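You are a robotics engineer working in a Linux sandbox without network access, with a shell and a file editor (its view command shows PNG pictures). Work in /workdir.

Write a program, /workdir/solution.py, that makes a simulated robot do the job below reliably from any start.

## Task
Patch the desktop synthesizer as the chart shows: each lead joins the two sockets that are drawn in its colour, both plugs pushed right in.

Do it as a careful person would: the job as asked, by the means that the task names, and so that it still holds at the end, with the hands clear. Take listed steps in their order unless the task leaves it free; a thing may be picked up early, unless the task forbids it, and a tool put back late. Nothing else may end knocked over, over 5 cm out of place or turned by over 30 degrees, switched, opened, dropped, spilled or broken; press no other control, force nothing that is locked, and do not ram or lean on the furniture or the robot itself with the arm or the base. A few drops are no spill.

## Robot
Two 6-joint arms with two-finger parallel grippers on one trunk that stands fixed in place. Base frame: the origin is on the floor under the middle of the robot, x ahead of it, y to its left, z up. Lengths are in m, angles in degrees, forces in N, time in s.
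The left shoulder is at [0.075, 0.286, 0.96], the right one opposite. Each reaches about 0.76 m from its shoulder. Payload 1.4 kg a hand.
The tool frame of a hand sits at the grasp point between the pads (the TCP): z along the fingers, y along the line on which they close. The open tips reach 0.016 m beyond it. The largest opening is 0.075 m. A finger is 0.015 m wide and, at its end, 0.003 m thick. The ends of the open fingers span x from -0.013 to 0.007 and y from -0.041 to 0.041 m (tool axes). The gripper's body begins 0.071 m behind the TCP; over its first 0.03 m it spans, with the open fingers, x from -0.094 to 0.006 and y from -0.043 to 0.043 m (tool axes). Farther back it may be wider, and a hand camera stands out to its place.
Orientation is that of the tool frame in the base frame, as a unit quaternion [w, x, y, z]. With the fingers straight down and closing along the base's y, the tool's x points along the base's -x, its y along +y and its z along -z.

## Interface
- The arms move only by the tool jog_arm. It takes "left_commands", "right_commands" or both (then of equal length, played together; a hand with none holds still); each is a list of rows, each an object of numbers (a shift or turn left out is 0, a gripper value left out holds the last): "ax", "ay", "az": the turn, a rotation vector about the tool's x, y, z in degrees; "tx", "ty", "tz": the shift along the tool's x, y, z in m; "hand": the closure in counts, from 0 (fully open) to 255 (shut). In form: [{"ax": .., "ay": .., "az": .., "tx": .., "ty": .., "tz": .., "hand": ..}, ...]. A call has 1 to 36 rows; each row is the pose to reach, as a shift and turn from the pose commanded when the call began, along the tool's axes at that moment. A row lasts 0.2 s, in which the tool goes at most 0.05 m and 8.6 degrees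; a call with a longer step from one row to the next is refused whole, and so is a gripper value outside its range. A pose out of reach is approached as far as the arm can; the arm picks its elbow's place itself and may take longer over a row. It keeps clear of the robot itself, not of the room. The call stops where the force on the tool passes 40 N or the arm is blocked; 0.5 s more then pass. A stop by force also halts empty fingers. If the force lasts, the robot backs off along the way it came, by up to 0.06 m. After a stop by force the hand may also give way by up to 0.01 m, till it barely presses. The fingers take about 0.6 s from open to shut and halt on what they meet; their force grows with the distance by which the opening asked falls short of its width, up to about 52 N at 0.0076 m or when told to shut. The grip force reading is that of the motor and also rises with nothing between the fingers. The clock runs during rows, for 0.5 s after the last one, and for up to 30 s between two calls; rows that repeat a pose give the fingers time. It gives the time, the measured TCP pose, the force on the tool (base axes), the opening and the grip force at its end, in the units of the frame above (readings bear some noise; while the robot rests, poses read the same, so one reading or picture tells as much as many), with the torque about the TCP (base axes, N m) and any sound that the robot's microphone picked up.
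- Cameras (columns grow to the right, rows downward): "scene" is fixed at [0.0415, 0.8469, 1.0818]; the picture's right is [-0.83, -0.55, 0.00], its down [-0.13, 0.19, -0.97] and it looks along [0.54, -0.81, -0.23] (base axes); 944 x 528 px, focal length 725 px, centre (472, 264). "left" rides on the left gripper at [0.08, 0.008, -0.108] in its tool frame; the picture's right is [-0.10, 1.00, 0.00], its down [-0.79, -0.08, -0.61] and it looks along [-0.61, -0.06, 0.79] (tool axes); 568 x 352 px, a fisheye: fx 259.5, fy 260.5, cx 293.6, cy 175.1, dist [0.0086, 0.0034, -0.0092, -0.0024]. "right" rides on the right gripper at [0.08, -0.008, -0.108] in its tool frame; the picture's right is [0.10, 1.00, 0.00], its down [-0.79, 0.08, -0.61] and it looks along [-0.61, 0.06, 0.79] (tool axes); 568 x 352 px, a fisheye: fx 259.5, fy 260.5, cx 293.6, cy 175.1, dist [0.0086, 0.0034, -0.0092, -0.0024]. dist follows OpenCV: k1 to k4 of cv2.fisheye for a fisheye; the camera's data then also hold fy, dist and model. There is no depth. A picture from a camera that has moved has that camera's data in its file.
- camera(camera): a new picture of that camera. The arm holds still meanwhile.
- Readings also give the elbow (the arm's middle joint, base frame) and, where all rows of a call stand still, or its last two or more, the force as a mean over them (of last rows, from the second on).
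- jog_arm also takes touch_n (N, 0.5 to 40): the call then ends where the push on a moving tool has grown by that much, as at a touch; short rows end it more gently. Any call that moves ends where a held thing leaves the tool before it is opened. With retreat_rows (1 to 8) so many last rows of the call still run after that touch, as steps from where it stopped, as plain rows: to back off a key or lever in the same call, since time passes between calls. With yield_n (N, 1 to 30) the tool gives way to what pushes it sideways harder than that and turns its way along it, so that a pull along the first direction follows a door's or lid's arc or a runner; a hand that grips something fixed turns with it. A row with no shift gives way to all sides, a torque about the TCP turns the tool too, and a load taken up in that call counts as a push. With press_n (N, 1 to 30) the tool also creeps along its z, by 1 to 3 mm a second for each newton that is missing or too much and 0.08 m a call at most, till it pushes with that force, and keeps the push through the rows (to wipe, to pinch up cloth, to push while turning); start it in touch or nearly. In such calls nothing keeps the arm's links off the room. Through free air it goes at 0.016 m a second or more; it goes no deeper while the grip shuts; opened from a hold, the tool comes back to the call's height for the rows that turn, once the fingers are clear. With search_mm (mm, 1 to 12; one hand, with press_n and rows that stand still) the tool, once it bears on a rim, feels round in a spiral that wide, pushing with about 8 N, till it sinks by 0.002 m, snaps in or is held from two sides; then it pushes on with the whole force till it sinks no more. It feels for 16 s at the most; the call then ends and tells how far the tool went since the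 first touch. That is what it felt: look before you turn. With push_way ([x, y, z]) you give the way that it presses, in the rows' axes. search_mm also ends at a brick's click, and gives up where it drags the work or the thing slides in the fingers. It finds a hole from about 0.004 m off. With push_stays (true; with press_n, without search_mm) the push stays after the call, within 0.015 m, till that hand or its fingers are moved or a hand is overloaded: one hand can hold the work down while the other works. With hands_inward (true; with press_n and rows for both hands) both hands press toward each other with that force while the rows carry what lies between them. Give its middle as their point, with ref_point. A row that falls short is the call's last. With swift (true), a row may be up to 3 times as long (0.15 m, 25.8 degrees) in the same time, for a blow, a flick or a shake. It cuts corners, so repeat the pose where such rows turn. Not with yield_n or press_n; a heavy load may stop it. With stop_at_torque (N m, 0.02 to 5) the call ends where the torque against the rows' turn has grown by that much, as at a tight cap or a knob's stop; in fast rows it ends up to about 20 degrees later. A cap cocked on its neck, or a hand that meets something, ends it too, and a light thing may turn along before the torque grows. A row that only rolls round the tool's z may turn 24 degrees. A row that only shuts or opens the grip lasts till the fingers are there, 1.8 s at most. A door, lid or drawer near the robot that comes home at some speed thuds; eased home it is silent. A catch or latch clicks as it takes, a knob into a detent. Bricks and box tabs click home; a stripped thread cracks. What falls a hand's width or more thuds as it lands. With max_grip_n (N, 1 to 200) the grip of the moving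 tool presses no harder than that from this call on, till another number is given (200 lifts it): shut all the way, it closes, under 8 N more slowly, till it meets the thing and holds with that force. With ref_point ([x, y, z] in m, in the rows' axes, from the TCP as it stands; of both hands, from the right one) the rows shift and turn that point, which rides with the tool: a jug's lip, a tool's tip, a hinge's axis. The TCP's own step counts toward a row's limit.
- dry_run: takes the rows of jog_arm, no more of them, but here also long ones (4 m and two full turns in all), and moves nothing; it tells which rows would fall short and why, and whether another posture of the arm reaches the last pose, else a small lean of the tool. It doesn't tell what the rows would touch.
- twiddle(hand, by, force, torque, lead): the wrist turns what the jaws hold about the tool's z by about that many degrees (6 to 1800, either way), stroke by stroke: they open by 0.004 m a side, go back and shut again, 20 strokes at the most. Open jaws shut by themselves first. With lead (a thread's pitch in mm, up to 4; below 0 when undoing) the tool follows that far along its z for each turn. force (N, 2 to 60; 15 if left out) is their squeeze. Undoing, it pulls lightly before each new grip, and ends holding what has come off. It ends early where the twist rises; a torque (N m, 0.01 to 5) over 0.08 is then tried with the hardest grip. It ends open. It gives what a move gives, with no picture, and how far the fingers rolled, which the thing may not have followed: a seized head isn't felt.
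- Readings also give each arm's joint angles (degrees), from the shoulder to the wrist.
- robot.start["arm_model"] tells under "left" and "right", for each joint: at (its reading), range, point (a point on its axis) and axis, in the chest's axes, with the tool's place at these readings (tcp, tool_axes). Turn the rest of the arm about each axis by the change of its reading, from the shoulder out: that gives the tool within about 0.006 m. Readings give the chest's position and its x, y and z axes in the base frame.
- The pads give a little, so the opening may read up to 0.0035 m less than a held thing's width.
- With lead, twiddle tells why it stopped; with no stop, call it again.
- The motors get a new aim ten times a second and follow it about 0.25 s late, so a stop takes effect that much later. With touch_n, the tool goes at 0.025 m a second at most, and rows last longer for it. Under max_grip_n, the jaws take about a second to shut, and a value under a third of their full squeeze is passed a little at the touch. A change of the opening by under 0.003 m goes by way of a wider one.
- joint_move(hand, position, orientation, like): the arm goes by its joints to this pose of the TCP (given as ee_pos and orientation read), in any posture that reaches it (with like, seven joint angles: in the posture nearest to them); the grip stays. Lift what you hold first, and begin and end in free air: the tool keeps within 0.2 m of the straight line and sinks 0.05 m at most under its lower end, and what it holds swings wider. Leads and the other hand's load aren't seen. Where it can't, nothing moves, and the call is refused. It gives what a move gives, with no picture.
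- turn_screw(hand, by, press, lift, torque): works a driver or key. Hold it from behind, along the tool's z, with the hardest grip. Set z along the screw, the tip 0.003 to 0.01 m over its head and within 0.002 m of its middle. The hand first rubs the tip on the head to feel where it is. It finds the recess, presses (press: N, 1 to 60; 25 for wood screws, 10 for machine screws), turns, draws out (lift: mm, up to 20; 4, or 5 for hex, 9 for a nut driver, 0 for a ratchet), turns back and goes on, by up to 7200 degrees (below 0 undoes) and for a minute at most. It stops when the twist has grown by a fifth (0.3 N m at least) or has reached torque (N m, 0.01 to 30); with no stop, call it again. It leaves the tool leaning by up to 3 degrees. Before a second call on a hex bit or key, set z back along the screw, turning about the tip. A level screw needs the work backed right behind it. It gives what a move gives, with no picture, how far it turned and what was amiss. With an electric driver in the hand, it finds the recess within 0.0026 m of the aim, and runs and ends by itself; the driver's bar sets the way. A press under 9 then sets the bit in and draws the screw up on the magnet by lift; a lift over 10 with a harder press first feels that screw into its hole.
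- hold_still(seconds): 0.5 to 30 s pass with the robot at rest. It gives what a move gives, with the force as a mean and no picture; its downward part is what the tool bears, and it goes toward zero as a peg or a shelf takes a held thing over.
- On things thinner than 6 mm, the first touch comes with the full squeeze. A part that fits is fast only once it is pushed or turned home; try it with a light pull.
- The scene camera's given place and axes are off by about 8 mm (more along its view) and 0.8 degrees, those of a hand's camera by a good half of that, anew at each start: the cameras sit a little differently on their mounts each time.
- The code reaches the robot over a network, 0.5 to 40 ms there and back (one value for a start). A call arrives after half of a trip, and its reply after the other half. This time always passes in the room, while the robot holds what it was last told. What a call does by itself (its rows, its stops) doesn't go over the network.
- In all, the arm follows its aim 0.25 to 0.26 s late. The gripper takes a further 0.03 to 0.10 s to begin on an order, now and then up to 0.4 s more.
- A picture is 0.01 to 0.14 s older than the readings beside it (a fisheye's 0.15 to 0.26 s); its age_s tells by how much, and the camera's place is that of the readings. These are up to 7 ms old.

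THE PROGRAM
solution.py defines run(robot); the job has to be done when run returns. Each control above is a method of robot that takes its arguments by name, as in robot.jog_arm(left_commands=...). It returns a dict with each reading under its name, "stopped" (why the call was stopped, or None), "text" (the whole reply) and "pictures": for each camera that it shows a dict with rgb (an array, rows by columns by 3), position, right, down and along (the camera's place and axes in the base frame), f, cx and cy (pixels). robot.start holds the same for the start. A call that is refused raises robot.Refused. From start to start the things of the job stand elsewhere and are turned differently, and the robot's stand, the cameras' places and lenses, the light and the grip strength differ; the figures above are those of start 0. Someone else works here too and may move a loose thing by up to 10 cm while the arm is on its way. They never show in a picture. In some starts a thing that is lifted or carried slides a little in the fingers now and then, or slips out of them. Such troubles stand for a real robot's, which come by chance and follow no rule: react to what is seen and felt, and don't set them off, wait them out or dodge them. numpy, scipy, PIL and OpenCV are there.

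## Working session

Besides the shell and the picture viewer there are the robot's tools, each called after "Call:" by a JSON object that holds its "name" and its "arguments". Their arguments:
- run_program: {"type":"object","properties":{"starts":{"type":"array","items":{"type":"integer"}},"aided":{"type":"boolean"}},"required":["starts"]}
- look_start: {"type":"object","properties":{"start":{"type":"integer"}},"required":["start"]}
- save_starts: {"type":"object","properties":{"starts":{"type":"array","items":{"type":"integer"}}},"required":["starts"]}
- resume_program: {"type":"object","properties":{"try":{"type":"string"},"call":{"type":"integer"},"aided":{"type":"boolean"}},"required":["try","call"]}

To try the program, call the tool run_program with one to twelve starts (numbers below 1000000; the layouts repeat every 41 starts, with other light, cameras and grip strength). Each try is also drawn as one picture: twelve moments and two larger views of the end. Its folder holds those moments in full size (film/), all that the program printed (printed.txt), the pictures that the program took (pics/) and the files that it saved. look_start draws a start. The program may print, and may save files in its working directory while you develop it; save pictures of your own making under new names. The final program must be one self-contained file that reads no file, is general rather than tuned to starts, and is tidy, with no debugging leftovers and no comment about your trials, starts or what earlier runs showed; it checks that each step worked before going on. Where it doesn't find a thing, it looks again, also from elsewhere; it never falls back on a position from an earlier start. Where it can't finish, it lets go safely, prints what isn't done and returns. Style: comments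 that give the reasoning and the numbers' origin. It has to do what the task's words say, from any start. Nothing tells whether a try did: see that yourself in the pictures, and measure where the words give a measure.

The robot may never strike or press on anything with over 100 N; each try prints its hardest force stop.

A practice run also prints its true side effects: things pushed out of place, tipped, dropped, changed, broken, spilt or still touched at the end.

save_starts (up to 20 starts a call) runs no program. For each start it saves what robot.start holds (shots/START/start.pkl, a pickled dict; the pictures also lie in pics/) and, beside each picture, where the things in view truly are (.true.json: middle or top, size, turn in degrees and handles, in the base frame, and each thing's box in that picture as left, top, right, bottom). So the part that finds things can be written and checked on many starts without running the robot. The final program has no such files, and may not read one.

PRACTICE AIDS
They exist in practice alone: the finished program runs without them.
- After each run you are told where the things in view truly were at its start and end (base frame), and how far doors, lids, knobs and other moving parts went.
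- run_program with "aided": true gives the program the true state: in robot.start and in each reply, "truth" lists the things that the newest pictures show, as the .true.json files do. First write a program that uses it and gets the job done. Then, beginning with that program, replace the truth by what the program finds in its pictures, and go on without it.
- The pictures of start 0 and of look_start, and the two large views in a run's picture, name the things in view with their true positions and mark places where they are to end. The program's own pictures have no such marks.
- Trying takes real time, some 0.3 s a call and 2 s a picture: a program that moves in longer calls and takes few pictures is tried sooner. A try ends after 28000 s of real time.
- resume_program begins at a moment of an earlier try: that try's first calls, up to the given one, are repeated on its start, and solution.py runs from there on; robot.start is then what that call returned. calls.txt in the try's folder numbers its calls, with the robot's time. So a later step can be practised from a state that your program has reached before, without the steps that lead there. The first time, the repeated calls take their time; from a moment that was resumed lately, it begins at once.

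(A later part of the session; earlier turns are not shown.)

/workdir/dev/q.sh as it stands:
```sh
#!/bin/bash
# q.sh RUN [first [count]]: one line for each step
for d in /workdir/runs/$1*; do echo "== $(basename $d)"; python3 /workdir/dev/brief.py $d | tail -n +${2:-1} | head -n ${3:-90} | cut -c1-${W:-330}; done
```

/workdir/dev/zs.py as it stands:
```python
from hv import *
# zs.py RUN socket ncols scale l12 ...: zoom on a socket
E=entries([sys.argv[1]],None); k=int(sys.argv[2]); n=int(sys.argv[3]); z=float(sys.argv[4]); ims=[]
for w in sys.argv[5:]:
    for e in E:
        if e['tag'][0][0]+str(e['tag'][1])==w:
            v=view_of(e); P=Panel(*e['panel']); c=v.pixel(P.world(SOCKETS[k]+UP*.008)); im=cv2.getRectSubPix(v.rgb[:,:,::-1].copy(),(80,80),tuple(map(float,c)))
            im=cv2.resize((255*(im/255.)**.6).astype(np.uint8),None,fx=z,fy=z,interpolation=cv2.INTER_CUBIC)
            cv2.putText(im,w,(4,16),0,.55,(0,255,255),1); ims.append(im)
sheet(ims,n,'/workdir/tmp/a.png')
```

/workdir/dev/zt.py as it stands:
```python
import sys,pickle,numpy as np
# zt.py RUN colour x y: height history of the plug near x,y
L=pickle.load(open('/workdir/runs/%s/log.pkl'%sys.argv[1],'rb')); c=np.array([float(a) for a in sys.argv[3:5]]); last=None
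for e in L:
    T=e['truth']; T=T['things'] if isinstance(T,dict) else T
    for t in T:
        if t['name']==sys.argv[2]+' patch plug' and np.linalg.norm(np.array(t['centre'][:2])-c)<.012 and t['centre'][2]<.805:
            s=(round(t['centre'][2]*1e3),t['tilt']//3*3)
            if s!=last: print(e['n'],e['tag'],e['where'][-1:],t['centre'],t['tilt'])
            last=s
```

Call:
{"name": "resume_program", "arguments": {"try": "060_start66", "call": 241, "aided": true}}

```text
start 66: the program ran to its end; ended at 884 s after 355 calls; force stops 0; side effects: none; picture: runs/061_start66/film.png
truly, at the start (base frame, m): red patch lead middle [0.56, 0.004, 0.743]; red patch plug middle [0.384, -0.023, 0.745], turned -76.0 degrees; red patch plug middle [0.736, 0.031, 0.745], turned 103.0 degrees; blue patch lead middle [0.59, -0.078, 0.743]; blue patch plug middle [0.412, -0.076, 0.745], turned -86.0 degrees; blue patch plug middle [0.768, -0.079, 0.745], turned 93.0 degrees; green patch lead middle [0.595, -0.16, 0.743]; green patch plug middle [0.417, -0.16, 0.745], turned -84.0 degrees; green patch plug middle [0.773, -0.16, 0.745], turned 94.0 degrees; yellow patch lead middle [0.595, -0.185, 0.743]; yellow patch plug middle [0.417, -0.185, 0.745], turned -84.0 degrees; yellow patch plug middle [0.773, -0.185, 0.745], turned 95.0 degrees; purple patch lead middle [0.595, -0.21, 0.743]; purple patch plug middle [0.417, -0.21, 0.745], turned -84.0 degrees; purple patch plug middle [0.773, -0.21, 0.745], turned 95.0 degrees; desktop synthesizer middle [0.558, 0.304, 0.767], turned -67.0 degrees
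truly, at the end (base frame, m): red patch lead middle [0.544, 0.352, 0.815]; red patch plug middle [0.53, 0.393, 0.794], turned 24.0 degrees; red patch plug middle [0.492, 0.338, 0.794], turned 114.0 degrees; blue patch lead middle [0.59, -0.088, 0.743]; blue patch plug middle [0.413, -0.076, 0.745], turned -88.0 degrees; blue patch plug middle [0.767, -0.082, 0.745], turned 103.0 degrees; green patch lead middle [0.58, 0.282, 0.844]; green patch plug middle [0.572, 0.291, 0.794], turned -18.0 degrees; green patch plug middle [0.506, 0.303, 0.794], turned 65.0 degrees; yellow patch lead middle [0.595, -0.185, 0.743]; yellow patch plug middle [0.417, -0.185, 0.745], turned -84.0 degrees; yellow patch plug middle [0.773, -0.185, 0.745], turned 95.0 degrees; purple patch lead middle [0.531, 0.424, 0.821]; purple patch plug middle [0.516, 0.427, 0.796], turned -48.0 degrees; purple patch plug middle [0.464, 0.406, 0.794], turned -109.0 degrees; desktop synthesizer middle [0.557, 0.305, 0.767], turned -68.0 degrees
```

```bash
cd /workdir/dev; W=500 ./q.sh 061; python3 zt.py 061_start66 purple 0.516 0.427
```

```text
== 061_start66
#241 purple ov ov ov ov ov ov ov ov ov FETCH ov pickl[0.5420.048]/98 ST lay
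#285 purple ov pickl[0.3290.028]/-115 {l14[6 -2 13]t90/-8} h[11 0 9]87 s.41 {l14[6 -2 13]t90/-8} tip {l18[-2 0 24]t19/23} h[-2 0 23]36 s.54 lay #326ins0 {l20[-4 1 24]t5/36} h[-1 0 22]37 s.72 T-0. L[0 1 -4] P0/0-16 d-12.3f13(797t1) <#347 the arm was blocked> P1/0+5 d-15.1f11(794t1) g0.6
#356 purple ov pickl[0.390.521]/146 {l34[5 2 10]t73/-9} h[6 0 8]58 s.41 {l34[5 2 10]t73/-9} tip {l38[-7 -3 19]t15/22} h[-5 0 18]35 s.63 #391ins8 {l40[-7 0 19]t2/35} h[-5 0 18]36 s.62 T-0.5 L[0 -1 -4] P0/0+10 d-13.7f6(794t0) g? P1/0+18 d-13.7f6(794t0) g?
#422 green ov ov pickr[0.402-0.163]/-178 ST lay pickl[0.4050.06]/180 {l53[9 0 14]t91/-8} h[13 0 9]83 s.42 {l53[9 0 14]t91/-8} tip {l57[-1 -2 23]t15/23} h[-1 -1 24]33 s.59 lay #488ins4 {l59[-2 -1 24]t1/33} h[-1 -1 24]37 s.69 T-0.9 L[0 -3 -7] P0/0+13 d-13.6f13(794t3) g0.1 P1/0+18 d-14.f13(794t1) g-0.0
#519 green ov pickl[0.4260.111]/-176 {l73[6 -2 10]t72/-9} h[8 0 5]68 s.60 {l73[6 -2 10]t72/-9} tip {l77[-7 2 20]t18/23} h[-5 0 17]31 s.61 #553ins11 {l79[-6 -2 18]t2/31} h[-6 -1 17]32 s.69 T-0.3 L[1 0 -4] P0/0+14 d-13.8f6(794t1) g-0.1 P1/0+20 d-13.6f6(794t1) g-0.2 INSPECT 1:[1. 0.1 0.3 0.3] 10:[0.1 -0. -0.2 0.] 0:[2.9 2.3 2.3 2.7] 8:[0.1 0.1 0. -0.1] 4:[0.6 0.3 0.5 0.3] 11:[0.4 0.2 -0.1]
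  inspect {1: 'red', 10: 'red', 8: 'purple', 4: 'green', 11: 'green'}
  calls 596
341 ('left', 25) ['insert'] [0.517, 0.428, 0.803] 4
345 ('left', 26) ['insert'] [0.516, 0.427, 0.797] 1
349 ('left', 27) ['insert'] [0.516, 0.427, 0.794] 1
376 ('left', 35) ['tip_up'] [0.516, 0.427, 0.796] 0
```

```bash
cd /workdir/dev; python3 zs.py 061_start66 0 5 3.5 l24 l26 l27 l28 l29 l30 l31 l39 l40 l48; grep -n "#34[0-9]\|#35[0-9]" ../runs/061_start66/printed.txt | cut -c1-150; grep -n "^35[0-9]\|^34[89]" ../runs/061_start66/calls.txt | head -12
```

```text
57:#341      l25 21/25 51/59 h11 pur [-2.9  0.7 23.9] tilt 4 lean 37 z 803 @ins
59:#345      l26 21/26 51/59 h10 pur [-5.3  1.  23.4] tilt 1 lean 37 z 797 @ins
62:   |#347 heard: snap
63:   |#347 stopped in row 26 (left hand): the arm was blocked; the commanded pose is now the measured one
64:#349      l27 17/23 48/57 h9 pur [-4.9  0.8 23.3] tilt 1 lean 38 z 794 @ins
68:#355      l29 29/31 61/67 h11  @ins
69:#356 plug_in purple
70:#356  overview left [0.401 0.574 0.746]
71:#358      l30 16/17 44/48 h9  @ove
72:#359  pick left purple [0.39  0.521]/146 1
348:348 547.6 s jog_arm
349:349 547.6 s camera
350:350 548.5 s jog_arm
351:351 549.7 s jog_arm
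352:352 549.7 s camera
353:353 550.9 s jog_arm
354:354 553.4 s jog_arm
355:355 553.4 s camera
356:356 553.4 s camera
357:357 556.8 s jog_arm
358:358 556.8 s camera
359:359 557.0 s dry_run
```

View /workdir/tmp/a.png

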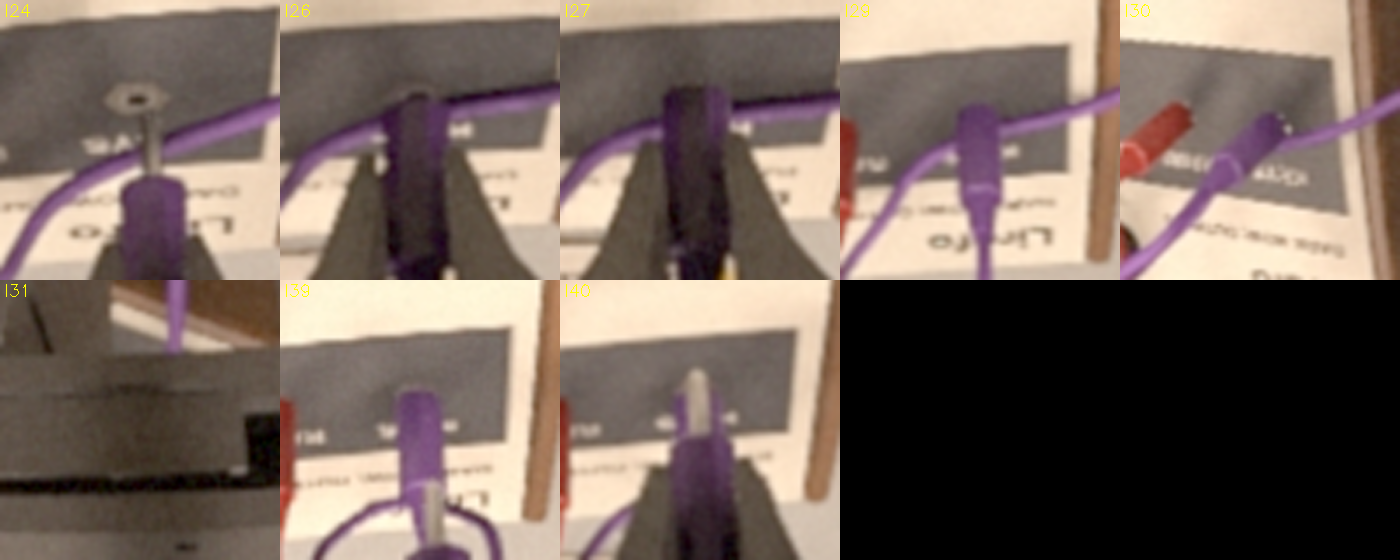

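```bash
cd /workdir; wc -l src/*.py; cat dev/build.sh; cat dev/full.py; grep -n "note\b\|note(" src/*.py | head -80
```

```text
  160 src/a_geo.py
  155 src/b_panel.py
  298 src/c_arm.py
  389 src/d_sight.py
  176 src/e_pin.py
  749 src/f_job.py
 1927 total
#!/bin/bash
# build.sh [experiment.py]: src parts (+ development harness) -> solution.py
cd /workdir
if [ -z "$1" ]; then cat src/[a-z]_*.py > solution.py; else cat src/[a-z]_*.py dev/harness.py dev/log.py "$@" > solution.py; fi
python3 -c "import ast;ast.parse(open('solution.py').read())"
def experiment(robot):
    instrument(robot,STEPS,('insert',))
    real_run(robot)
src/e_pin.py:9:def note(*words):
src/e_pin.py:91:        note("      touch", (at * 1e3).round(1), "tip", (self.tip * 1e3).round(1))
src/e_pin.py:101:            note("      hover", (at * 1e3).round(1), "goal", (goal * 1e3).round(1))
src/e_pin.py:104:                note("      landed", (at * 1e3).round(1))
src/e_pin.py:151:            note("      pushed", i, lean, snapped, self.pushed)
src/e_pin.py:152:            note("      depth", (self.place() * 1e3).round(1), "fingers %.1f" % (fingers * 1e3))
src/e_pin.py:156:                note("      gap", None if gap is None else round(gap * 1e3, 1))
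src/e_pin.py:173:            note("      draw", force, "%.1f" % (self.place()[2] * 1e3))
src/f_job.py:107:        note("   scene share", share)
src/f_job.py:115:            note("panel moved", seen.centre - self.panel.centre)
src/f_job.py:240:        note("chart:", self.chart)
src/f_job.py:246:            note(colour, [(p.centre.round(3), round(azimuth(p.axis) / DEG), round(p.score, 2)) for p in self.seen[colour]])
src/f_job.py:493:        note("   tilt", round(tilt / DEG))
src/f_job.py:705:            note("   gaps", k, np.round(np.array(gaps) * 1e3, 1))
src/f_job.py:709:        note("   inspect", self.seated)
```

```bash
cd /workdir; cat src/f_job.py
```

```text
# ---------------------------------------------------------------- the job

NARROW = 0.022       # opening round a plug: its neighbours may lie only 25 mm beside it
PIVOT = np.array([-0.007, 0.0, 0.009])      # in a light grip a plug turns about this point of the pads
# Where it then sits once it has been brushed upright against a cheek.
UPRIGHT = np.array([-0.002, 0.0, 0.021, 27 * DEG, 0.0])
SPREAD = np.array([0.004, 0.001, 0.005, 8 * DEG, 2.5 * DEG])
LYING = np.array([0.0105, 0.0, 0.009, 85 * DEG, 0.0])      # and where it sits as it is picked up
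TABLE_MIDDLE = np.array([0.58, 0.2, 0.78])      # the panel is sought within 0.35 m of this
NEAR_YAWS = np.arange(-32, 33, 4) * DEG
STAND = (0.2, 0.83)      # x and z of the front edge of the robot's stand, with 3 cm to spare
# Corners of the fingers (slightly open), of the gripper's body and of the camera, tool frame.
HAND = np.array([(x, s * y, z)
                 for back, y, z in ((-0.008, 0.014, 0.015), (-0.028, 0.022, -0.005), (-0.038, 0.028, -0.015),
                                    (-0.048, 0.033, -0.025), (-0.094, 0.05, -0.071))
                 for x in (back, back / 2, 0.007) for s in (-1, 0, 1)] + [(0.09, 0, -0.09)])
FINGERTIPS = np.array([(x, s * 0.0085, 0.016) for x in (-0.008, 0.007) for s in (-1, 1)])      # shut on a plug


def outermost(sockets):
    """The socket nearest to a cheek; of two in a column the rear one, which the other would hide."""
    return max(sockets, key=lambda k: (abs(SOCKETS[k][0]), -k))


def upward(R):
    """The steepest way up that keeps a thing in the middle between the open fingers."""
    return unit(UP - R[2, 1] * R[:, 1])


class Job:
    """The leads lie flat, the sockets face up, and only the left arm reaches all of them. So
    the right arm hands far leads over by way of the table, and the left arm tips each plug up
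    between its fingers, against a cheek of the case, before it inserts it."""

    def __init__(self, robot):
        self.robot = robot
        self.left, self.right = Arm(robot, "left"), Arm(robot, "right")
        self.panel, self.chart = Panel(TABLE_MIDDLE, -90 * DEG), None      # until they are found
        self.seated = {}                            # socket: colour of the plug in it
        self.seen = {colour: [] for colour in HUES}     # loose plugs as last seen
        self.expected = {colour: [] for colour in HUES}     # and where they were last left
        self.landed, self.missed = [], []           # of the lead in work: landings tried, grips that failed
        self.pin, self.visited = None, set()        # the last plug that was at a socket; all such sockets
        self.parked = set()

    # -- moving about

    def route(self, arm, p, R):
        """The poses on the way to one in free air, over the top of the plugs and their loops."""
        self.make_room(arm)
        p0, R0 = arm.pose()
        if np.linalg.norm(flat(p - p0)) < 0.04 and np.linalg.norm(turn_of(R @ R0.T)) < 30 * DEG:
            return [(p, R)]
        near_case = self.panel.gap(np.linspace(p0, p, 12)).min() < 0.1
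        level = self.panel.table + (0.15 if near_case else 0.07)
        return self.above(arm, p0, R0, level) + self.above(arm, p, R, level) + [(p, R)]

    def travel(self, arm, p, R, opening=None):
        arm.move(*self.route(arm, p, R), opening=opening)

    def above(self, arm, p, R, level):
        """The pose raised to that level, as a list that is empty if it needs no raising. Where
        the wrist cannot keep its attitude so high, the fingers lean outward."""
        if p[2] >= level:
            return []
        outward = np.cross(-UP, unit(flat(p - arm.points[0])))
        for z in np.linspace(level, p[2], 5):
            for lean in np.array([0, 10, 20, 30, 45]) * DEG:
                pose = np.r_[p[:2], z], turn(outward * lean) @ R
                if arm.joints_for(*pose) is not None:
                    return [pose]
        return []

    def make_room(self, arm):
        """Parks the other arm on its own side, high above the table."""
        other = self.right if arm is self.left else self.left
        if other not in self.parked:
            self.park(other)
        self.parked.discard(arm)

    def park(self, arm):
        side = np.sign(arm.points[0][1])
        p = np.array([0.30, 0.42 * side, self.panel.table + 0.28])
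        rise = self.above(arm, *arm.pose(), self.panel.table + 0.2)
        arm.move(*rise, (p, hand_frame(azimuth(arm.points[0] - p), 15 * DEG)))
        self.parked.add(arm)

    # -- looking

    def view_pose(self, arm, target, distance, swivel=0.0, lean=10 * DEG):
        """A pose from which the camera has the target just above the fingers, or None."""
        for more in np.arange(0, 61, 10) * DEG:
            R = hand_frame(azimuth(arm.points[0] - target) + swivel, lean + more)
            eye = target - R @ [-np.sin(22 * DEG), 0, np.cos(22 * DEG)] * distance
            p = eye - R @ arm.mount[1]
            if eye[0] > 0.19 and arm.joints_for(p, R) is not None:     # clear of the robot's stand
                return p, R
        return None

    def follow_panel(self):
        """Asks the fixed camera whether the synthesizer has been moved, and follows it if so.
        Returns whether that camera could tell."""
        scene = View(self.robot.camera(camera="scene")["pictures"]["scene"])
        share = track_panel(scene, self.panel, np.diag([1 * DEG] * 3 + [0.005] * 3) ** 2, (5, 4, 2.5))[2]
        note("   scene share", share)
        if share is not None and share > 0.5:
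            return True
        return self.move_panel(find_panel(scene, self.panel.centre, 0.14, self.panel.yaw + NEAR_YAWS), 0.005)

    def move_panel(self, seen, error):
        """Takes over a new place of the panel, unless it is within the error of the view."""
        if seen is not None and np.abs(seen.world(SOCKETS) - self.panel.world(SOCKETS))[:, :2].max() > error:
            note("panel moved", seen.centre - self.panel.centre)
            self.panel = Panel(np.r_[seen.centre[:2], self.panel.centre[2]], seen.yaw)
        return seen is not None

    def look(self, arm):
        """A picture, calibrated on the panel if that shows. If it is not where it should be,
        either it was moved or the arm is in a posture that the calibration has not met yet."""
        view = arm.picture()
        view.on_panel = arm.register(view, self.panel)
        if view.on_panel is False:
            certain = self.follow_panel()
            seen = find_panel(view, self.panel.centre, 0.07 if certain else 0.14, self.panel.yaw + NEAR_YAWS)
            if seen is not None:
                if not certain:
                    self.move_panel(seen, 0.02)
                # A corner of the panel tells too little to change the calibration for good.
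                arm.doubt(lasting=view.shows(seen.world(EDGE_POINTS)).mean() > 0.4)
                view.on_panel = arm.register(view, self.panel, seen)
        return view

    def look_holding(self, colour):
        """A look with a plug in the left hand, which checks the hold and the hand's place."""
        panel, view = self.panel, self.look(self.left)
        self.check_hold(self.left, colour)
        if view.on_panel is False and self.panel is panel:
            raise Trouble("the panel is not where it should be")
        return view

    def sockets_of(self, colour):
        return [k for k, c in self.seated.items() if c == colour]

    def note_plugs(self, view, colour, find=find_plugs):
        found = find(view, self.panel, colour, self.sockets_of(colour), self.seen[colour])
        if found:
            self.seen[colour] = found
        return found

    def overview(self, arm, target):
        """Looks at a part of the table and notes what lies there."""
        pose = self.view_pose(arm, np.r_[target[:2], self.panel.table], 0.28, lean=-12 * DEG)
        if pose is None:
            return None
        self.travel(arm, *pose, opening=OPEN)
        view = self.look(arm)
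        self.map.update(view, self.panel)
        return view

    def search(self, colour, find):
        """Looks over the table until a loose plug of this colour shows that a hand can grip:
        first where one is expected, then round the case, then among the leads."""
        self.seen[colour], found = [], []
        round_case = [self.panel.world([x, y, 0]) for x, y in ((0, -0.13), (-0.2, -0.06), (0.2, -0.06), (0, 0.03))]
        if self.sockets_of(colour):
            sights = [(self.left, target) for target in self.expected[colour] + round_case]
        else:
            leads = [np.array([x, y, 0]) for x, y in ((0.3, -0.15), (0.32, 0.0), (0.32, -0.33), (0.55, -0.15))]
            sights = [(self.left if t[1] > 0.05 else self.right, t) for t in self.expected[colour] + leads + round_case]
        for arm, target in sights:
            view = self.overview(arm, target)
            found = found if view is None else self.note_plugs(view, colour, find)
            if any(self.can_grip(*grip, 0.012, 10 * DEG) for grip in self.grips(colour, found)):
                return

    def recalibrate(self, arm, view):
        """Calibrates on a view in which the panel may lie centimetres off."""
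        seen = find_panel(view, self.panel.centre, 0.068, self.panel.yaw + np.arange(-9, 10, 3) * DEG,
                          np.arange(-0.04, 0.041, 0.01))
        return seen is not None and arm.register(view, self.panel, seen)

    def calibrate(self, arm, sights):
        """Views of the panel from several sides: (place on it, distance, swivel, lean)."""
        views = []
        for place, distance, swivel, lean in sights:
            pose = self.view_pose(arm, self.panel.world([*place, 0]), distance, swivel * DEG, lean * DEG)
            if pose is None:
                continue
            self.travel(arm, *pose, opening=OPEN)
            view = arm.picture()
            if (views and arm.register(view, self.panel)) or self.recalibrate(arm, view):
                views.append(view)
        if len(views) < 2:
            raise Trouble("the %s camera does not find the panel" % arm.name)
        arm.register_fingers(views)
        arm.white = table_white(views, self.panel)
        for view in views:
            view.white = arm.white
            self.map.update(view, self.panel)

    def wide_views(self, targets):
        """Pictures for as long as more are asked for: by the fixed camera, by the same with the
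        arms out of its way, then by the left hand, aimed at these targets."""
        yield View(self.robot.start["pictures"]["scene"])
        for arm in (self.left, self.right):
            self.park(arm)
        yield View(self.robot.camera(camera="scene")["pictures"]["scene"])
        for target in targets:
            pose = self.view_pose(self.left, target, 0.33)
            if pose is not None:
                self.travel(self.left, *pose, opening=OPEN)
                yield self.left.picture()

    def locate_panel(self):
        for view in self.wide_views(TABLE_MIDDLE + [(-0.07, y, 0) for y in (0.05, 0.2, -0.1)]):
            panel = find_panel(view, TABLE_MIDDLE, 0.35, np.arange(-150, -29, 5) * DEG)
            if panel:
                return panel
        raise Trouble("the synthesizer is not found")

    def study_chart(self):
        for view in self.wide_views(self.panel.world([(x, 0.3, 0.12) for x in (0, -0.06, 0.06)])):
            if view.white is None:
                view.white = table_white([view], self.panel)
            chart = read_chart(view, self.panel)
            if chart:
                return chart
        raise Trouble("the chart cannot be read")

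    def survey(self):
        """Finds the panel, calibrates both arms on it, reads the chart and notes the plugs."""
        self.panel = self.locate_panel()
        self.map = TableMap(self.panel)
        self.calibrate(self.left, [((0.03, -0.04), 0.28, 0, 15), ((0.12, -0.05), 0.25, 55, 20),
                                   ((0.15, -0.11), 0.23, 0, 5), ((-0.1, -0.06), 0.25, -55, 20),
                                   ((0, -0.07), 0.21, 0, 25)])
        self.chart = self.study_chart()
        note("chart:", self.chart)
        self.calibrate(self.right, [((0.11, -0.04), 0.30, 0, 20), ((0.14, -0.06), 0.26, -45, 15),
                                    ((0.14, -0.03), 0.26, 40, 15), ((0.16, -0.08), 0.22, 0, 10)])
        view = self.overview(self.right, np.array([0.3, -0.15]))
        for colour in HUES if view else ():
            self.note_plugs(view, colour)
            note(colour, [(p.centre.round(3), round(azimuth(p.axis) / DEG), round(p.score, 2)) for p in self.seen[colour]])

    # -- picking up and putting down

    def hand_is_clear(self, p, R):
        """Whether the gripper at this pose keeps off the case and the plugs that stand in it."""
        points = p + HAND @ R.T
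        height = points[:, 2] - self.panel.centre[2]
        if ((self.panel.gap(points) < 0.006) & (height < 0.004)).any():
            return False
        return not any(((np.linalg.norm(flat(points - self.panel.world(SOCKETS[k])), axis=1) < 0.018)
                        & (height < 0.045)).any() for k in self.seated)

    def grasp_poses(self, arm, plug, facing=1):
        """The poses that grip a lying plug, its pin toward the camera (facing 1) or away, with the
        fingertips on the table. The pads take the very end of the body, which then stays between
        them when the plug is tipped up, and a slight lean gives that a head start. Beside the case,
        the hand may roll away from it."""
        rear, front, dip = plug.centre + REAR * plug.axis, plug.centre + FRONT * plug.axis, -plug.axis[2]
        ground = plug.centre[2] - RADIUS - max(FRONT * dip, TIP * dip - 0.004)
        x = -0.006 if facing > 0 else 0.012
        rolls = (0, 12, -12, 22, -22) if self.panel.gap(plug.centre) < 0.06 else (0,)
        for roll, lean in itertools.product(rolls, (-8, 0, -16, 8, 16, -24, 24)):
            R = turn(plug.axis * roll * DEG) @ hand_frame(azimuth(plug.axis * facing), lean * DEG)
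            z = (rear[2] - ground + (FINGERTIPS @ R[2]).min() - R[2, 0] * x) / R[2, 2]
            p = rear - R @ [x, 0, z]
            if (p[0] > 0.2 and self.hand_is_clear(p + UP * 0.004, R)
                    and not self.panel.hides(front, p + R @ arm.mount[1] + UP * 0.008)
                    and all(arm.joints_for(p + UP * h, R, 4 * DEG) is not None for h in (0, 0.06))):
                yield p, R

    def can_grip(self, arm, plug, facing=1, off=0.0, turned=0.0):
        """Whether the arm could grip the plug even if it lay so much nearer, farther or turned."""
        outward = unit(flat(plug.centre - arm.points[0]))
        for far, angle in {(0, 0), (off, 0), (-min(off, 0.015), 0), (0, turned), (0, -turned)}:
            other = Plug(plug.centre + outward * far, turn(UP * angle) @ plug.axis, 1)
            if next(self.grasp_poses(arm, other, facing), None) is None:
                return False
        return True

    def grasp_pose(self, arm, plug, facing=1, spare=0.002):
< truncated lines 287-455 >
...o of whatever the hand may still hold, be it only the cable: at a socket or near
        the table at once, else on a free place. The plug may stand upright in the fingers, so
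        they stop 25 mm higher than for one that lies."""
        if arm is self.left and self.pin and self.pin.may_be_in():
            return self.back_off()
        p, R = arm.pose()
        if not arm.holds_plug() and p[2] < self.panel.table + 0.06:
            arm.grip(max(arm.opening, NARROW))
        arm.move(*self.above(arm, p, R, p[2] + 0.04), step=0.015)
        if arm.opening < 0.015:
            expected = self.expected[colour]
            self.lay_down(arm, colour, 1, 0.025)
            self.expected[colour] += expected

    # -- tipping up and inserting

    def tip_up(self, colour, side):
        """Turns the held plug from across the fingers to nearly along them. The grip is eased,
        the pin's tip is set against the left (side -1) or right (1) cheek, and the hand rolls
        over it until the fingers meet the cheek too. That stop fixes the plug's angle."""
        arm, panel = self.left, self.panel
        # A lead that is plugged in pulls on the plug's rear, which leaves it less upright.
        last = 0 if self.sockets_of(colour) else 5

        def poses(tilt):
            """The pivot's way: so many mm beside and above the cheek's top edge, and the hand's
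            lean. A cheek that is far off is reached with the fingers tilted along it."""
            for out, up, lean in ((52, 50, 22), (52, 5, 22), (46, -10, 22), (34, -12, 22), (28, -8, 20),
                                  (21, -6, 14), (15, -7, 6), (13, -8, last), (26, 0, 5), (45, 25, 12),
                                  (45, 50, 22)):
                R = hand_frame(panel.yaw + (side > 0) * np.pi + side * 8 * DEG, lean * DEG)
                R = turn(panel.R[:, 0] * tilt) @ R
                yield panel.world([side * (CASE[0] + out * 1e-3), -0.058, up * 1e-3]) - R @ PIVOT, R

        for tilt in np.arange(0, 41, 5) * DEG:
            way = list(poses(tilt))
            if all(arm.joints_for(p + 0.02 * panel.R[:, 1], R) is not None for p, R in way):
                break
        note("   tilt", round(tilt / DEG))
        self.expected[colour] = [way[0][0]] + self.expected[colour][:1]
        for pose in way[:2]:
            self.travel(arm, *pose)
            self.look_holding(colour)
            if self.panel is not panel:
                return self.tip_up(colour, side)
        arm.move(way[2])
        arm.grip(0, 5)
        # The turn takes 3 N across the pin; twice that keeps its tip from sliding up the cheek.
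        J = arm.jacobian(FINGERTIP)
        push, down = np.array([panel.R[:, 0] * -side, -UP]) @ J[:3] / STIFFNESS
        lift, sag = np.linalg.solve(J, np.r_[UP, 0, 0, 0]), 0.0
        for (p, R), forces in zip(way[3:8], ((2, 0), (4, 0), (5.5, 0), (7, 2), (7, 4))):
            goal = arm.reach(p, R) + np.dot(forces, [push, down]) + sag * lift
            arm.play([*np.linspace(arm.aim, goal, 4)[1:], goal], pressing=True)
            now = arm.pose()
            sag += 0.8 * (p + R @ PIVOT - now[0] - now[1] @ PIVOT)[2]
        arm.grip(0)
        self.check_hold(arm, colour)
        views = []
        for poses in (way[8:10], way[10:]):
            arm.move(*poses, step=0.015)
            views.append(self.look(arm))
        held, match = find_held_plug(views, UPRIGHT, SPREAD)
        if match < 0.22 or held[3] > 46 * DEG:
            raise Trouble("the %s plug has not turned upright" % colour)
        return held

    def socket_pose(self, k, held, height, attitude):
        """The hand's pose that has the plug's tip at this height over socket k. The attitude is
        how far the hand turns about the upright plug, and how far both then lean."""
        R = hand_frame(self.panel.yaw - np.pi / 2 + attitude[0], held[3])
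        R = turn(np.cross(R @ held_axis(held), -UP)) @ R @ turn([0, -attitude[1], 0])
        return self.panel.world(SOCKETS[k] + UP * height) - R @ held_tip(held), R

    def attitude_for(self, k, held, failed=()):
        """The hand's attitude at socket k. Near the robot the camera has to go aside, since even
        the command that makes the push must keep off the stand, if possible with 2 cm and 4 degrees
        to spare. Far out, the wrist may not bend enough to hold the plug quite upright. Turning
        well away from an attitude that has failed also takes the cable off the socket."""
        arm = self.left
        wishes = ((7, 1, 0), (4, 1, 0), (4, 0.5, 0), (4, 0, 0), (4, 0, 4), (4, 0, 8))
        swivels = sorted((0, 20, -20, 40, -40, 60, -60, 80, -80),
                         key=lambda swivel: any(abs(swivel * DEG - old[0]) < 25 * DEG for old in failed))
        for (margin, spare, lean), swivel in itertools.product(wishes, swivels):
            attitude = swivel * DEG, lean * DEG
            p, R = self.socket_pose(k, held, -PIN, attitude)
            q = arm.joints_for(p, R, margin * DEG)
            if q is not None and arm.joints_for(*self.socket_pose(k, held, 0.06, attitude)) is not None:
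                J = arm.jacobian(held_tip(held), q)
                q = q + np.linalg.solve(J, spare * np.r_[-0.02, 0, 0, -4 * DEG * R[:, 1]])
                push = -UP * 1.15 * PUSH @ J[:3] / STIFFNESS
                if arm.allows(*self.route(arm, p, R), then=[q + push / 2, q + push]):
                    return attitude
        raise Trouble("socket %d is out of reach" % k)

    def landings(self, colour, k, swivel=0.0):
        """Where the lead's other plug may come to lie, best first: on free table, as far from
        socket k as the cable allows, with no standing plug in the cable's way, and where the left
        hand can take it even if it lands somewhat off. Its pin points more to the front than
        away from the socket, since the cable is paid out from there. Beside the case the cable
        may catch on a corner, straight before the swivelled hand it would run across the socket,
        and a place that has been tried before is likely to fail again."""
        panel, room = self.panel, self.map.room(self.panel, colour)
        socket, others = panel.world(SOCKETS[k]), panel.world(SOCKETS[[j for j in self.seated if j != k]])
        front, places = panel.yaw - np.pi / 2, []
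        for a in np.arange(-96, 97, 6) * DEG:
            way = heading(front + a)
            centre = np.r_[(socket + 0.185 * way)[:2], panel.table + RADIUS]
            lane = socket + way * np.linspace(0.03, 0.12, 10)[:, None]
            clear = np.linalg.norm(flat(lane[:, None] - others), axis=-1).min(initial=0.05)
            tried = sum(np.linalg.norm(centre - before) < 0.06 for before in self.landed)
            worth = (min(room(centre[None])[0], panel.gap(centre) - 0.03, 0.07) + 0.5 * clear
                     - 0.01 * a ** 2 - 0.015 * (abs(a - swivel) < 15 * DEG) - 0.02 * tried)
            places.append(Plug(centre, heading(front + 0.4 * a), worth))
        for laid in sorted(places, key=lambda plug: -plug.score):
            if self.can_grip(self.left, laid, 1, 0.05, 20 * DEG):
                yield laid

    def insert(self, colour, k, held, attitude):
        """Seats the held plug. One that does not go right home is drawn out and set in anew."""
        arm, failed = self.left, []
        self.expected[colour] = self.expected[colour][-1:] + [self.panel.world(SOCKETS[k])]
        for _ in range(5):
            panel, views = self.panel, []
            for height in (0.055, 0.03):
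                self.travel(arm, *self.socket_pose(k, held, height, attitude))
                views.append(self.look_holding(colour))
            if self.panel is panel:
                # It may have slid in the fingers on the way.
                held, match = find_held_plug(views, held, SPREAD * [0.8, 1, 0.8, 0.3, 1])
                if match < 0.25:
                    raise Trouble("the %s plug has turned in the fingers" % colour)
                arm.move(self.socket_pose(k, held, 0.025, attitude))
                self.pin, arm.heard = Pin(arm, panel, k, held), ""
                self.visited.add(k)
                self.pin.measure()
                self.pin.find_hole()
                if self.seat(colour, strict=len(failed) < 2):
                    return
                held = self.pin.held()
                failed.append(attitude)
            attitude = self.attitude_for(k, held, failed)
        raise Trouble("the %s plug does not hold in socket %d" % (colour, k))

    def seat(self, colour, strict=True):
        """Pushes the plug home and lets go of it, or else draws it out. If not `strict`, one that
        has snapped in is left for the last inspection."""
        snapped, home = self.pin.push_home(colour)
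        if not (home if strict else snapped):
            self.pin.draw_out()
            return False
        self.seated[self.pin.k] = colour
        self.back_off()
        return True

    def back_off(self):
        """Lets go of a standing plug and draws the fingers back, away from its cable."""
        arm = self.left
        arm.grip(NARROW)
        p, R = arm.pose()
        arm.move((p - R[:, 2] * 0.03 + UP * 0.015, R), (p - R[:, 2] * 0.06 + UP * 0.05, R), step=0.015, free=False)
        self.look(arm)

    def grip_standing(self, colour, k):
        """Takes hold of the plug in socket k; returns whether one stands there."""
        arm, views = self.left, []
        attitude = self.attitude_for(k, UPRIGHT)
        for back, up in ((0.06, 0.05), (0.03, 0.012), (0.012, 0), (0, 0)):
            p, R = self.socket_pose(k, UPRIGHT, -PIN, attitude)
            self.travel(arm, p - R[:, 2] * back + UP * up, R, opening=NARROW)
            views.append(self.look(arm))
            if len(views) == 2 and not any(stands_in(view, self.panel, k, colour) for view in views):
                return False
        arm.grip(0)
        self.look(arm)
        p, R = arm.pose()
        x, _, z = (self.panel.world(SOCKETS[k] + UP * FRONT) - p) @ R
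        self.pin = Pin(arm, self.panel, k, np.array([x, 0, z, np.arctan2(-R[2, 0], -R[2, 2]), 0]))
        self.check_hold(arm, colour)
        return True

    def unplug(self, colour, k):
        """Takes a seated plug out again; returns how it then sits in the fingers."""
        stands = self.grip_standing(colour, k)
        del self.seated[k]
        if not stands:
            raise Trouble("the %s plug has come out of socket %d" % (colour, k))
        self.pin.draw_out()
        self.missed = []
        return self.pin.held()

    def plug_in(self, colour):
        """Seats one more plug of this lead. The socket nearer to a cheek comes first, since the
        second plug has to reach that cheek. If it lies where no hand can take it, the first one
        comes out again and the lead is laid anew; every other time, it is begun afresh."""
        fixed = self.sockets_of(colour)
        k = outermost([k for k in self.chart[colour] if k not in fixed])
        if k in self.visited and self.grip_standing(colour, k):      # an attempt has left it there
            if self.seat(colour):
                return
            held = self.pin.held()
        elif self.take(colour):
            held = self.tip_up(colour, np.sign(SOCKETS[fixed[0]][0]) if fixed else 1)
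        elif fixed:
            k = fixed.pop()
            held = self.unplug(colour, k)
            if len(self.landed) % 2 == 0:
                return self.empty_hands(colour)
        else:
            return self.fetch(colour)
        attitude = self.attitude_for(k, held)
        if not fixed:
            landings = (laid.centre for laid in self.landings(colour, k, attitude[0]))
            goal = self.socket_pose(k, held, 0.055, attitude)
            self.landed.append(self.lay(self.left, colour, 0.25, 0.08, landings, goal))
        self.insert(colour, k, held, attitude)

    def patch(self, colour):
        """Works on one lead until both its plugs are seated, or for ten attempts."""
        self.landed, self.missed = [], []
        for _ in range(10):
            if len(self.sockets_of(colour)) == 2:
                return
            try:
                self.plug_in(colour)
            except Trouble:
                self.empty_hands(colour)

    def empty_hands(self, colour):
        for arm in (self.left, self.right):
            if arm not in self.parked:
                for _ in range(3):
                    with contextlib.suppress(Trouble):
                        self.put_down(arm, colour)
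                        break
                arm.grip(max(arm.opening, NARROW))
        self.seen[colour] = []

    def inspect(self):
        """Looks along the panel from several sides, and forgets the plugs that stand there no more
        or have risen. From so far off, the gap under a rim is good to 1.5 mm."""
        arm, views = self.left, []
        for x, swivel in ((-0.1, -25), (-0.1, 20), (0.0, 0), (0.08, -20), (0.08, 25)):
            pose = self.view_pose(arm, self.panel.world([x, -0.02, 0.01]), 0.22, swivel * DEG, 25 * DEG)
            if pose is not None:
                self.travel(arm, *pose, opening=OPEN)
                views.append(self.look(arm))

        def is_home(k, colour):
            gaps = [gap for gap in (rim_gap(view, self.panel, k, colour) for view in views) if gap is not None]
            note("   gaps", k, np.round(np.array(gaps) * 1e3, 1))
            return np.median(gaps or 0) < 0.0016 and any(stands_in(view, self.panel, k, colour) for view in views)

        self.seated = {k: colour for k, colour in self.seated.items() if is_home(k, colour)}
        note("   inspect", self.seated)

    def run(self):
        self.survey()

        def turn_of_lead(colour):
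            """The left half first, and each half from the middle outward: then no plug stands
            between a lead's first socket and its cheek."""
            k = outermost(self.chart[colour])
            return SOCKETS[k][0] > 0, abs(SOCKETS[k][0]), k

        for _ in range(3):
            for colour in sorted(self.chart, key=turn_of_lead):
                self.patch(colour)
            with contextlib.suppress(Trouble):
                self.inspect()
                if not self.undone():
                    return

    def undone(self):
        return [colour for colour in HUES if len(self.sockets_of(colour)) < 2]

    def clear_hands(self):
        for arm in (self.left, self.right):
            if arm not in self.parked:
                with contextlib.suppress(Trouble):
                    arm.grip(max(arm.opening, NARROW))
                    self.park(arm)


def run(robot):
    job = Job(robot)
    try:
        job.run()
    except Trouble as why:
        print("Stopped:", why)
    job.clear_hands()
    if job.undone():
        print("Not done: these leads are not patched:", ", ".join(job.undone()))
    else:
        print("Done: all five leads are patched as the chart shows.")
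```

```bash
cd /workdir; sed -n 285,458p src/f_job.py
```

```text
    def grasp_pose(self, arm, plug, facing=1, spare=0.002):
        """The first of them that the robot allows, with some room to spare toward its stand."""
        for p, R in self.grasp_poses(arm, plug, facing):
            if arm.allows(*self.route(arm, p + UP * 0.03, R), (p - [spare, 0, 0.007 + spare], R)):
                return p, R
        return None

    def approach_pose(self, arm, pose, plug, height):
        """The grasp pose raised; near the robot it leans back till the stand hides nothing."""
        rise = upward(pose[1]) * height
        for back in np.arange(0, 25, 6) * DEG:
            w = turn(pose[1][:, 1] * back)
            p, R = plug.centre + w @ (pose[0] - plug.centre) + rise, w @ pose[1]
            if meet_level(plug.centre - [0.02, 0, 0], p + R @ arm.mount[1], STAND[1])[0] > STAND[0]:
                break
        return (p, R) if arm.joints_for(p, R) is not None else (pose[0] + rise, pose[1])

    def pick(self, arm, colour, plug, facing, find=find_plugs):
        """Closes in on a lying plug, looking at each height, and lifts it."""
        heights, looks = [0.06, 0.025, 0.008], 0
        while heights:
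            self.expected[colour] = [plug.centre]
            pose = self.grasp_pose(arm, plug, facing)
            if pose is None or looks > 8:
                raise Trouble("the %s plug cannot be gripped as it lies" % colour)
            self.travel(arm, *self.approach_pose(arm, pose, plug, heights[0]), opening=NARROW)
            found = self.note_plugs(self.look(arm), colour, find)
            looks += 1
            if not found:
                raise Trouble("the %s plug is no longer where it was" % colour)
            before, plug = plug, min(found, key=lambda f: np.linalg.norm(f.centre - plug.centre))
            moved = np.linalg.norm(flat(plug.centre - before.centre))
            if moved > 0.015 or plug.axis @ before.axis < np.cos(20 * DEG):
                heights = [0.025, 0.008] if moved < 0.03 else [0.06, 0.025, 0.008]
            else:
                heights.pop(0)
        pose = self.grasp_pose(arm, plug, facing)
        if pose is None:
            raise Trouble("the %s plug cannot be gripped as it lies" % colour)
        # The soft arm is sent 5 mm too deep, so that the fingertips surely reach the table.
        p, R = pose
        arm.move((p - upward(R) * 0.0055, R), step=0.01, free=False)
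        arm.grip(0)
        self.seen[colour] = []
        arm.move((p + upward(R) * 0.04, R))

    def check_hold(self, arm, colour):
        if not arm.holds_plug():
            raise Trouble("the %s hand does not hold the %s plug" % (arm.name, colour))

    def lay(self, arm, colour, hang, behind, landings, goal):
        """Lifts the lead until its other plug hangs free, sets that down at the first of the
        landings that the robot allows, and pays the cable out on the way to the goal pose.
        The free plug hangs `hang` below the hand, and `behind` it as seen from the camera.
        Returns the landing."""
        table = self.panel.table
        p, R = arm.pose()
        # Straight up from close by, the wrist would meet the robot's shoulder, and the lead would
        # hang beside the table's edge.
        p[0] = np.clip(p[0] + 0.05, 0.35, max(p[0], 0.45))
        # From 0.39 m up, the free plug also clears the loops of the leads that are plugged in.
        for landing, level in ((at, h) for at in itertools.islice(landings, 25) for h in (0.39, hang + 0.05)):
            over = np.r_[landing[:2], table] + unit(flat(goal[1][:, 0])) * behind
            between = np.r_[(0.45 * over + 0.55 * goal[0])[:2], goal[0][2]]
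            rise, top = self.above(arm, p, R, table + level), self.above(arm, over, goal[1], table + level)
            down = (self.above(arm, over, goal[1], table + hang - 0.005)
                    + self.above(arm, between, goal[1], table + 0.6 * hang) + [goal])
            if top and arm.allows(*rise, *top, *down):
                break
        else:
            raise Trouble("no way to lay the %s lead" % colour)
        self.expected[colour] = [landing]
        arm.move(*rise, step=0.02)
        arm.move(*top, step=0.015)
        self.robot.hold_still(seconds=2)        # till it has ceased to swing
        arm.move(*down, step=0.015)
        return landing

    def free_place(self, arm, colour, facing):
        """Where this arm can lay a plug so that the left hand can take it: (plug, pose). Once it
        is let go, the cable's twist turns it by up to 45 degrees, so there has to be room."""
        spots = self.map.points[::3, ::3].reshape(-1, 3)
        ground, room = self.map.room(self.panel)(spots), self.map.room(self.panel, colour)(spots)
        far = np.linalg.norm(flat(spots - self.left.points[0]), axis=1)
        worth = (np.minimum(ground, 0.08) + np.minimum(room, 0.045) + np.minimum(self.panel.gap(spots), 0.13) / 2
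                 - 0.4 * np.maximum(far - 0.42, 0) - 0.6 * np.maximum(0.33 - spots[:, 0], 0)
                 - 0.1 * np.abs(spots[:, 1]))
        spots = [spots[i] for i in np.argsort(-worth)[:400] if ground[i] > 0.04 and room[i] > 0.015]
        ways = (180, 150, -150) if facing > 0 else (110, 80, -130)      # the wrist turns 120 degrees either way
        for (off, turned), spot, way in itertools.product(((0.04, 45), (0.02, 20)), spots, ways):
            laid = Plug(spot + UP * RADIUS, heading(way * DEG), 1)
            if self.can_grip(arm, laid, facing, 0.015) and self.can_grip(self.left, laid, 1, off, turned * DEG):
                return laid, next(self.grasp_poses(arm, laid, facing))
        raise Trouble("no free place for the %s lead" % colour)

    def lay_down(self, arm, colour, facing, drop):
        """Lays the held plug where the left hand can take it, and lets go `drop` above the table."""
        if self.sockets_of(colour):
            landings = self.landings(colour, self.sockets_of(colour)[0])
            laid = next((laid for laid in landings if self.grasp_pose(arm, laid)), None)
            if laid is None:
                raise Trouble("no free place for the %s plug" % colour)
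            p, R = self.grasp_pose(arm, laid)
            self.travel(arm, p + UP * 0.05, R)
        else:
            laid, (p, R) = self.free_place(arm, colour, facing)
            ways = np.array([heading(azimuth(-laid.axis) + a) for a in np.arange(-70, 71, 10) * DEG])
            lanes = laid.centre + ways[:, None] * np.linspace(0.08, 0.28, 6)[:, None]
            ground, room = self.map.room(self.panel)(lanes).min(1), self.map.room(self.panel, colour)(lanes).mean(1)
            worth = 3 * np.minimum(ground, 0.06) + np.minimum(room, 0.04) - 0.03 * ways @ laid.axis
            self.lay(arm, colour, 0.335, 0.05, laid.centre + 0.22 * ways[np.argsort(-worth)], (p + UP * 0.035, R))
        arm.move((p + UP * drop, R), step=0.01, free=False)
        arm.grip(NARROW)
        arm.move((p + UP * 0.08, R))
        self.seen[colour], self.expected[colour] = [laid], [laid.centre]

    def grips(self, colour, plugs):
        """The ways to take one of these plugs, best first: (arm, plug, facing). A lead that is
        plugged in at one end cannot be handed over, and no way is tried more than twice."""
        def misses(grip):
            return sum(grip[::2] == old[::2] and np.linalg.norm(grip[1].centre - old[1].centre) < 0.04
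                       for old in self.missed)

        ways = [(self.left, 1)] + [(self.right, 1), (self.right, -1), (self.left, -1)] * (not self.sockets_of(colour))
        grips = [(arm, plug, facing) for arm, facing in ways for plug in plugs]
        return [grip for grip in sorted(grips, key=misses) if misses(grip) < 2]

    def choose_grip(self, colour, find=find_plugs):
        """The best grip that leaves room for what a closer look may show, after a search if need
        be. Failing that, any grip that seems just possible."""
        for search, off in ((False, 0.012), (True, 0.012), (False, 0)):
            if search:
                self.search(colour, find)
            for grip in self.grips(colour, self.seen[colour]):
                if self.can_grip(*grip, off, 10 * DEG * (off > 0)) and self.grasp_pose(*grip, 0.002 + off / 2):
                    return grip
        return None

    def take(self, colour):
        """Gets a loose plug of this colour into the left hand, the pin toward the camera. One that
        points up in the fingers would slide instead of tipping, so it is first laid down anew."""
        for attempt in range(4):
            grip = self.choose_grip(colour)
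            if grip is None:
                break
            arm, plug, facing = grip
            self.missed.append(grip)        # until it has worked
            self.pick(arm, colour, plug, facing)
            self.check_hold(arm, colour)
            self.missed = []
            if arm is self.left and facing == 1:
                held, match = find_held_plug([self.look(arm)], LYING, SPREAD * [0.8, 1.5, 0.6, 2, 1])
                if attempt or match < 0.25 or held[3] < 96 * DEG:
                    return True
            self.lay_down(arm, colour, facing, -0.001)
        return False

    def fetch(self, colour):
        """Takes a lead by its cable and lays it out anew, when neither of its plugs can be gripped."""
        self.seen[colour], self.missed = [], []
        grip = self.choose_grip(colour, find_cable)
        if grip is None:
            raise Trouble("the %s lead is not found within reach" % colour)
        arm, stretch, facing = grip
        self.pick(arm, colour, stretch, facing, find_cable)
        self.lay_down(arm, colour, facing, 0.005)
        self.seen[colour] = []

    def put_down(self, arm, colour):
        """Lets go of whatever the hand may still hold, be it only the cable: at a socket or near
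        the table at once, else on a free place. The plug may stand upright in the fingers, so
        they stop 25 mm higher than for one that lies."""
        if arm is self.left and self.pin and self.pin.may_be_in():
```

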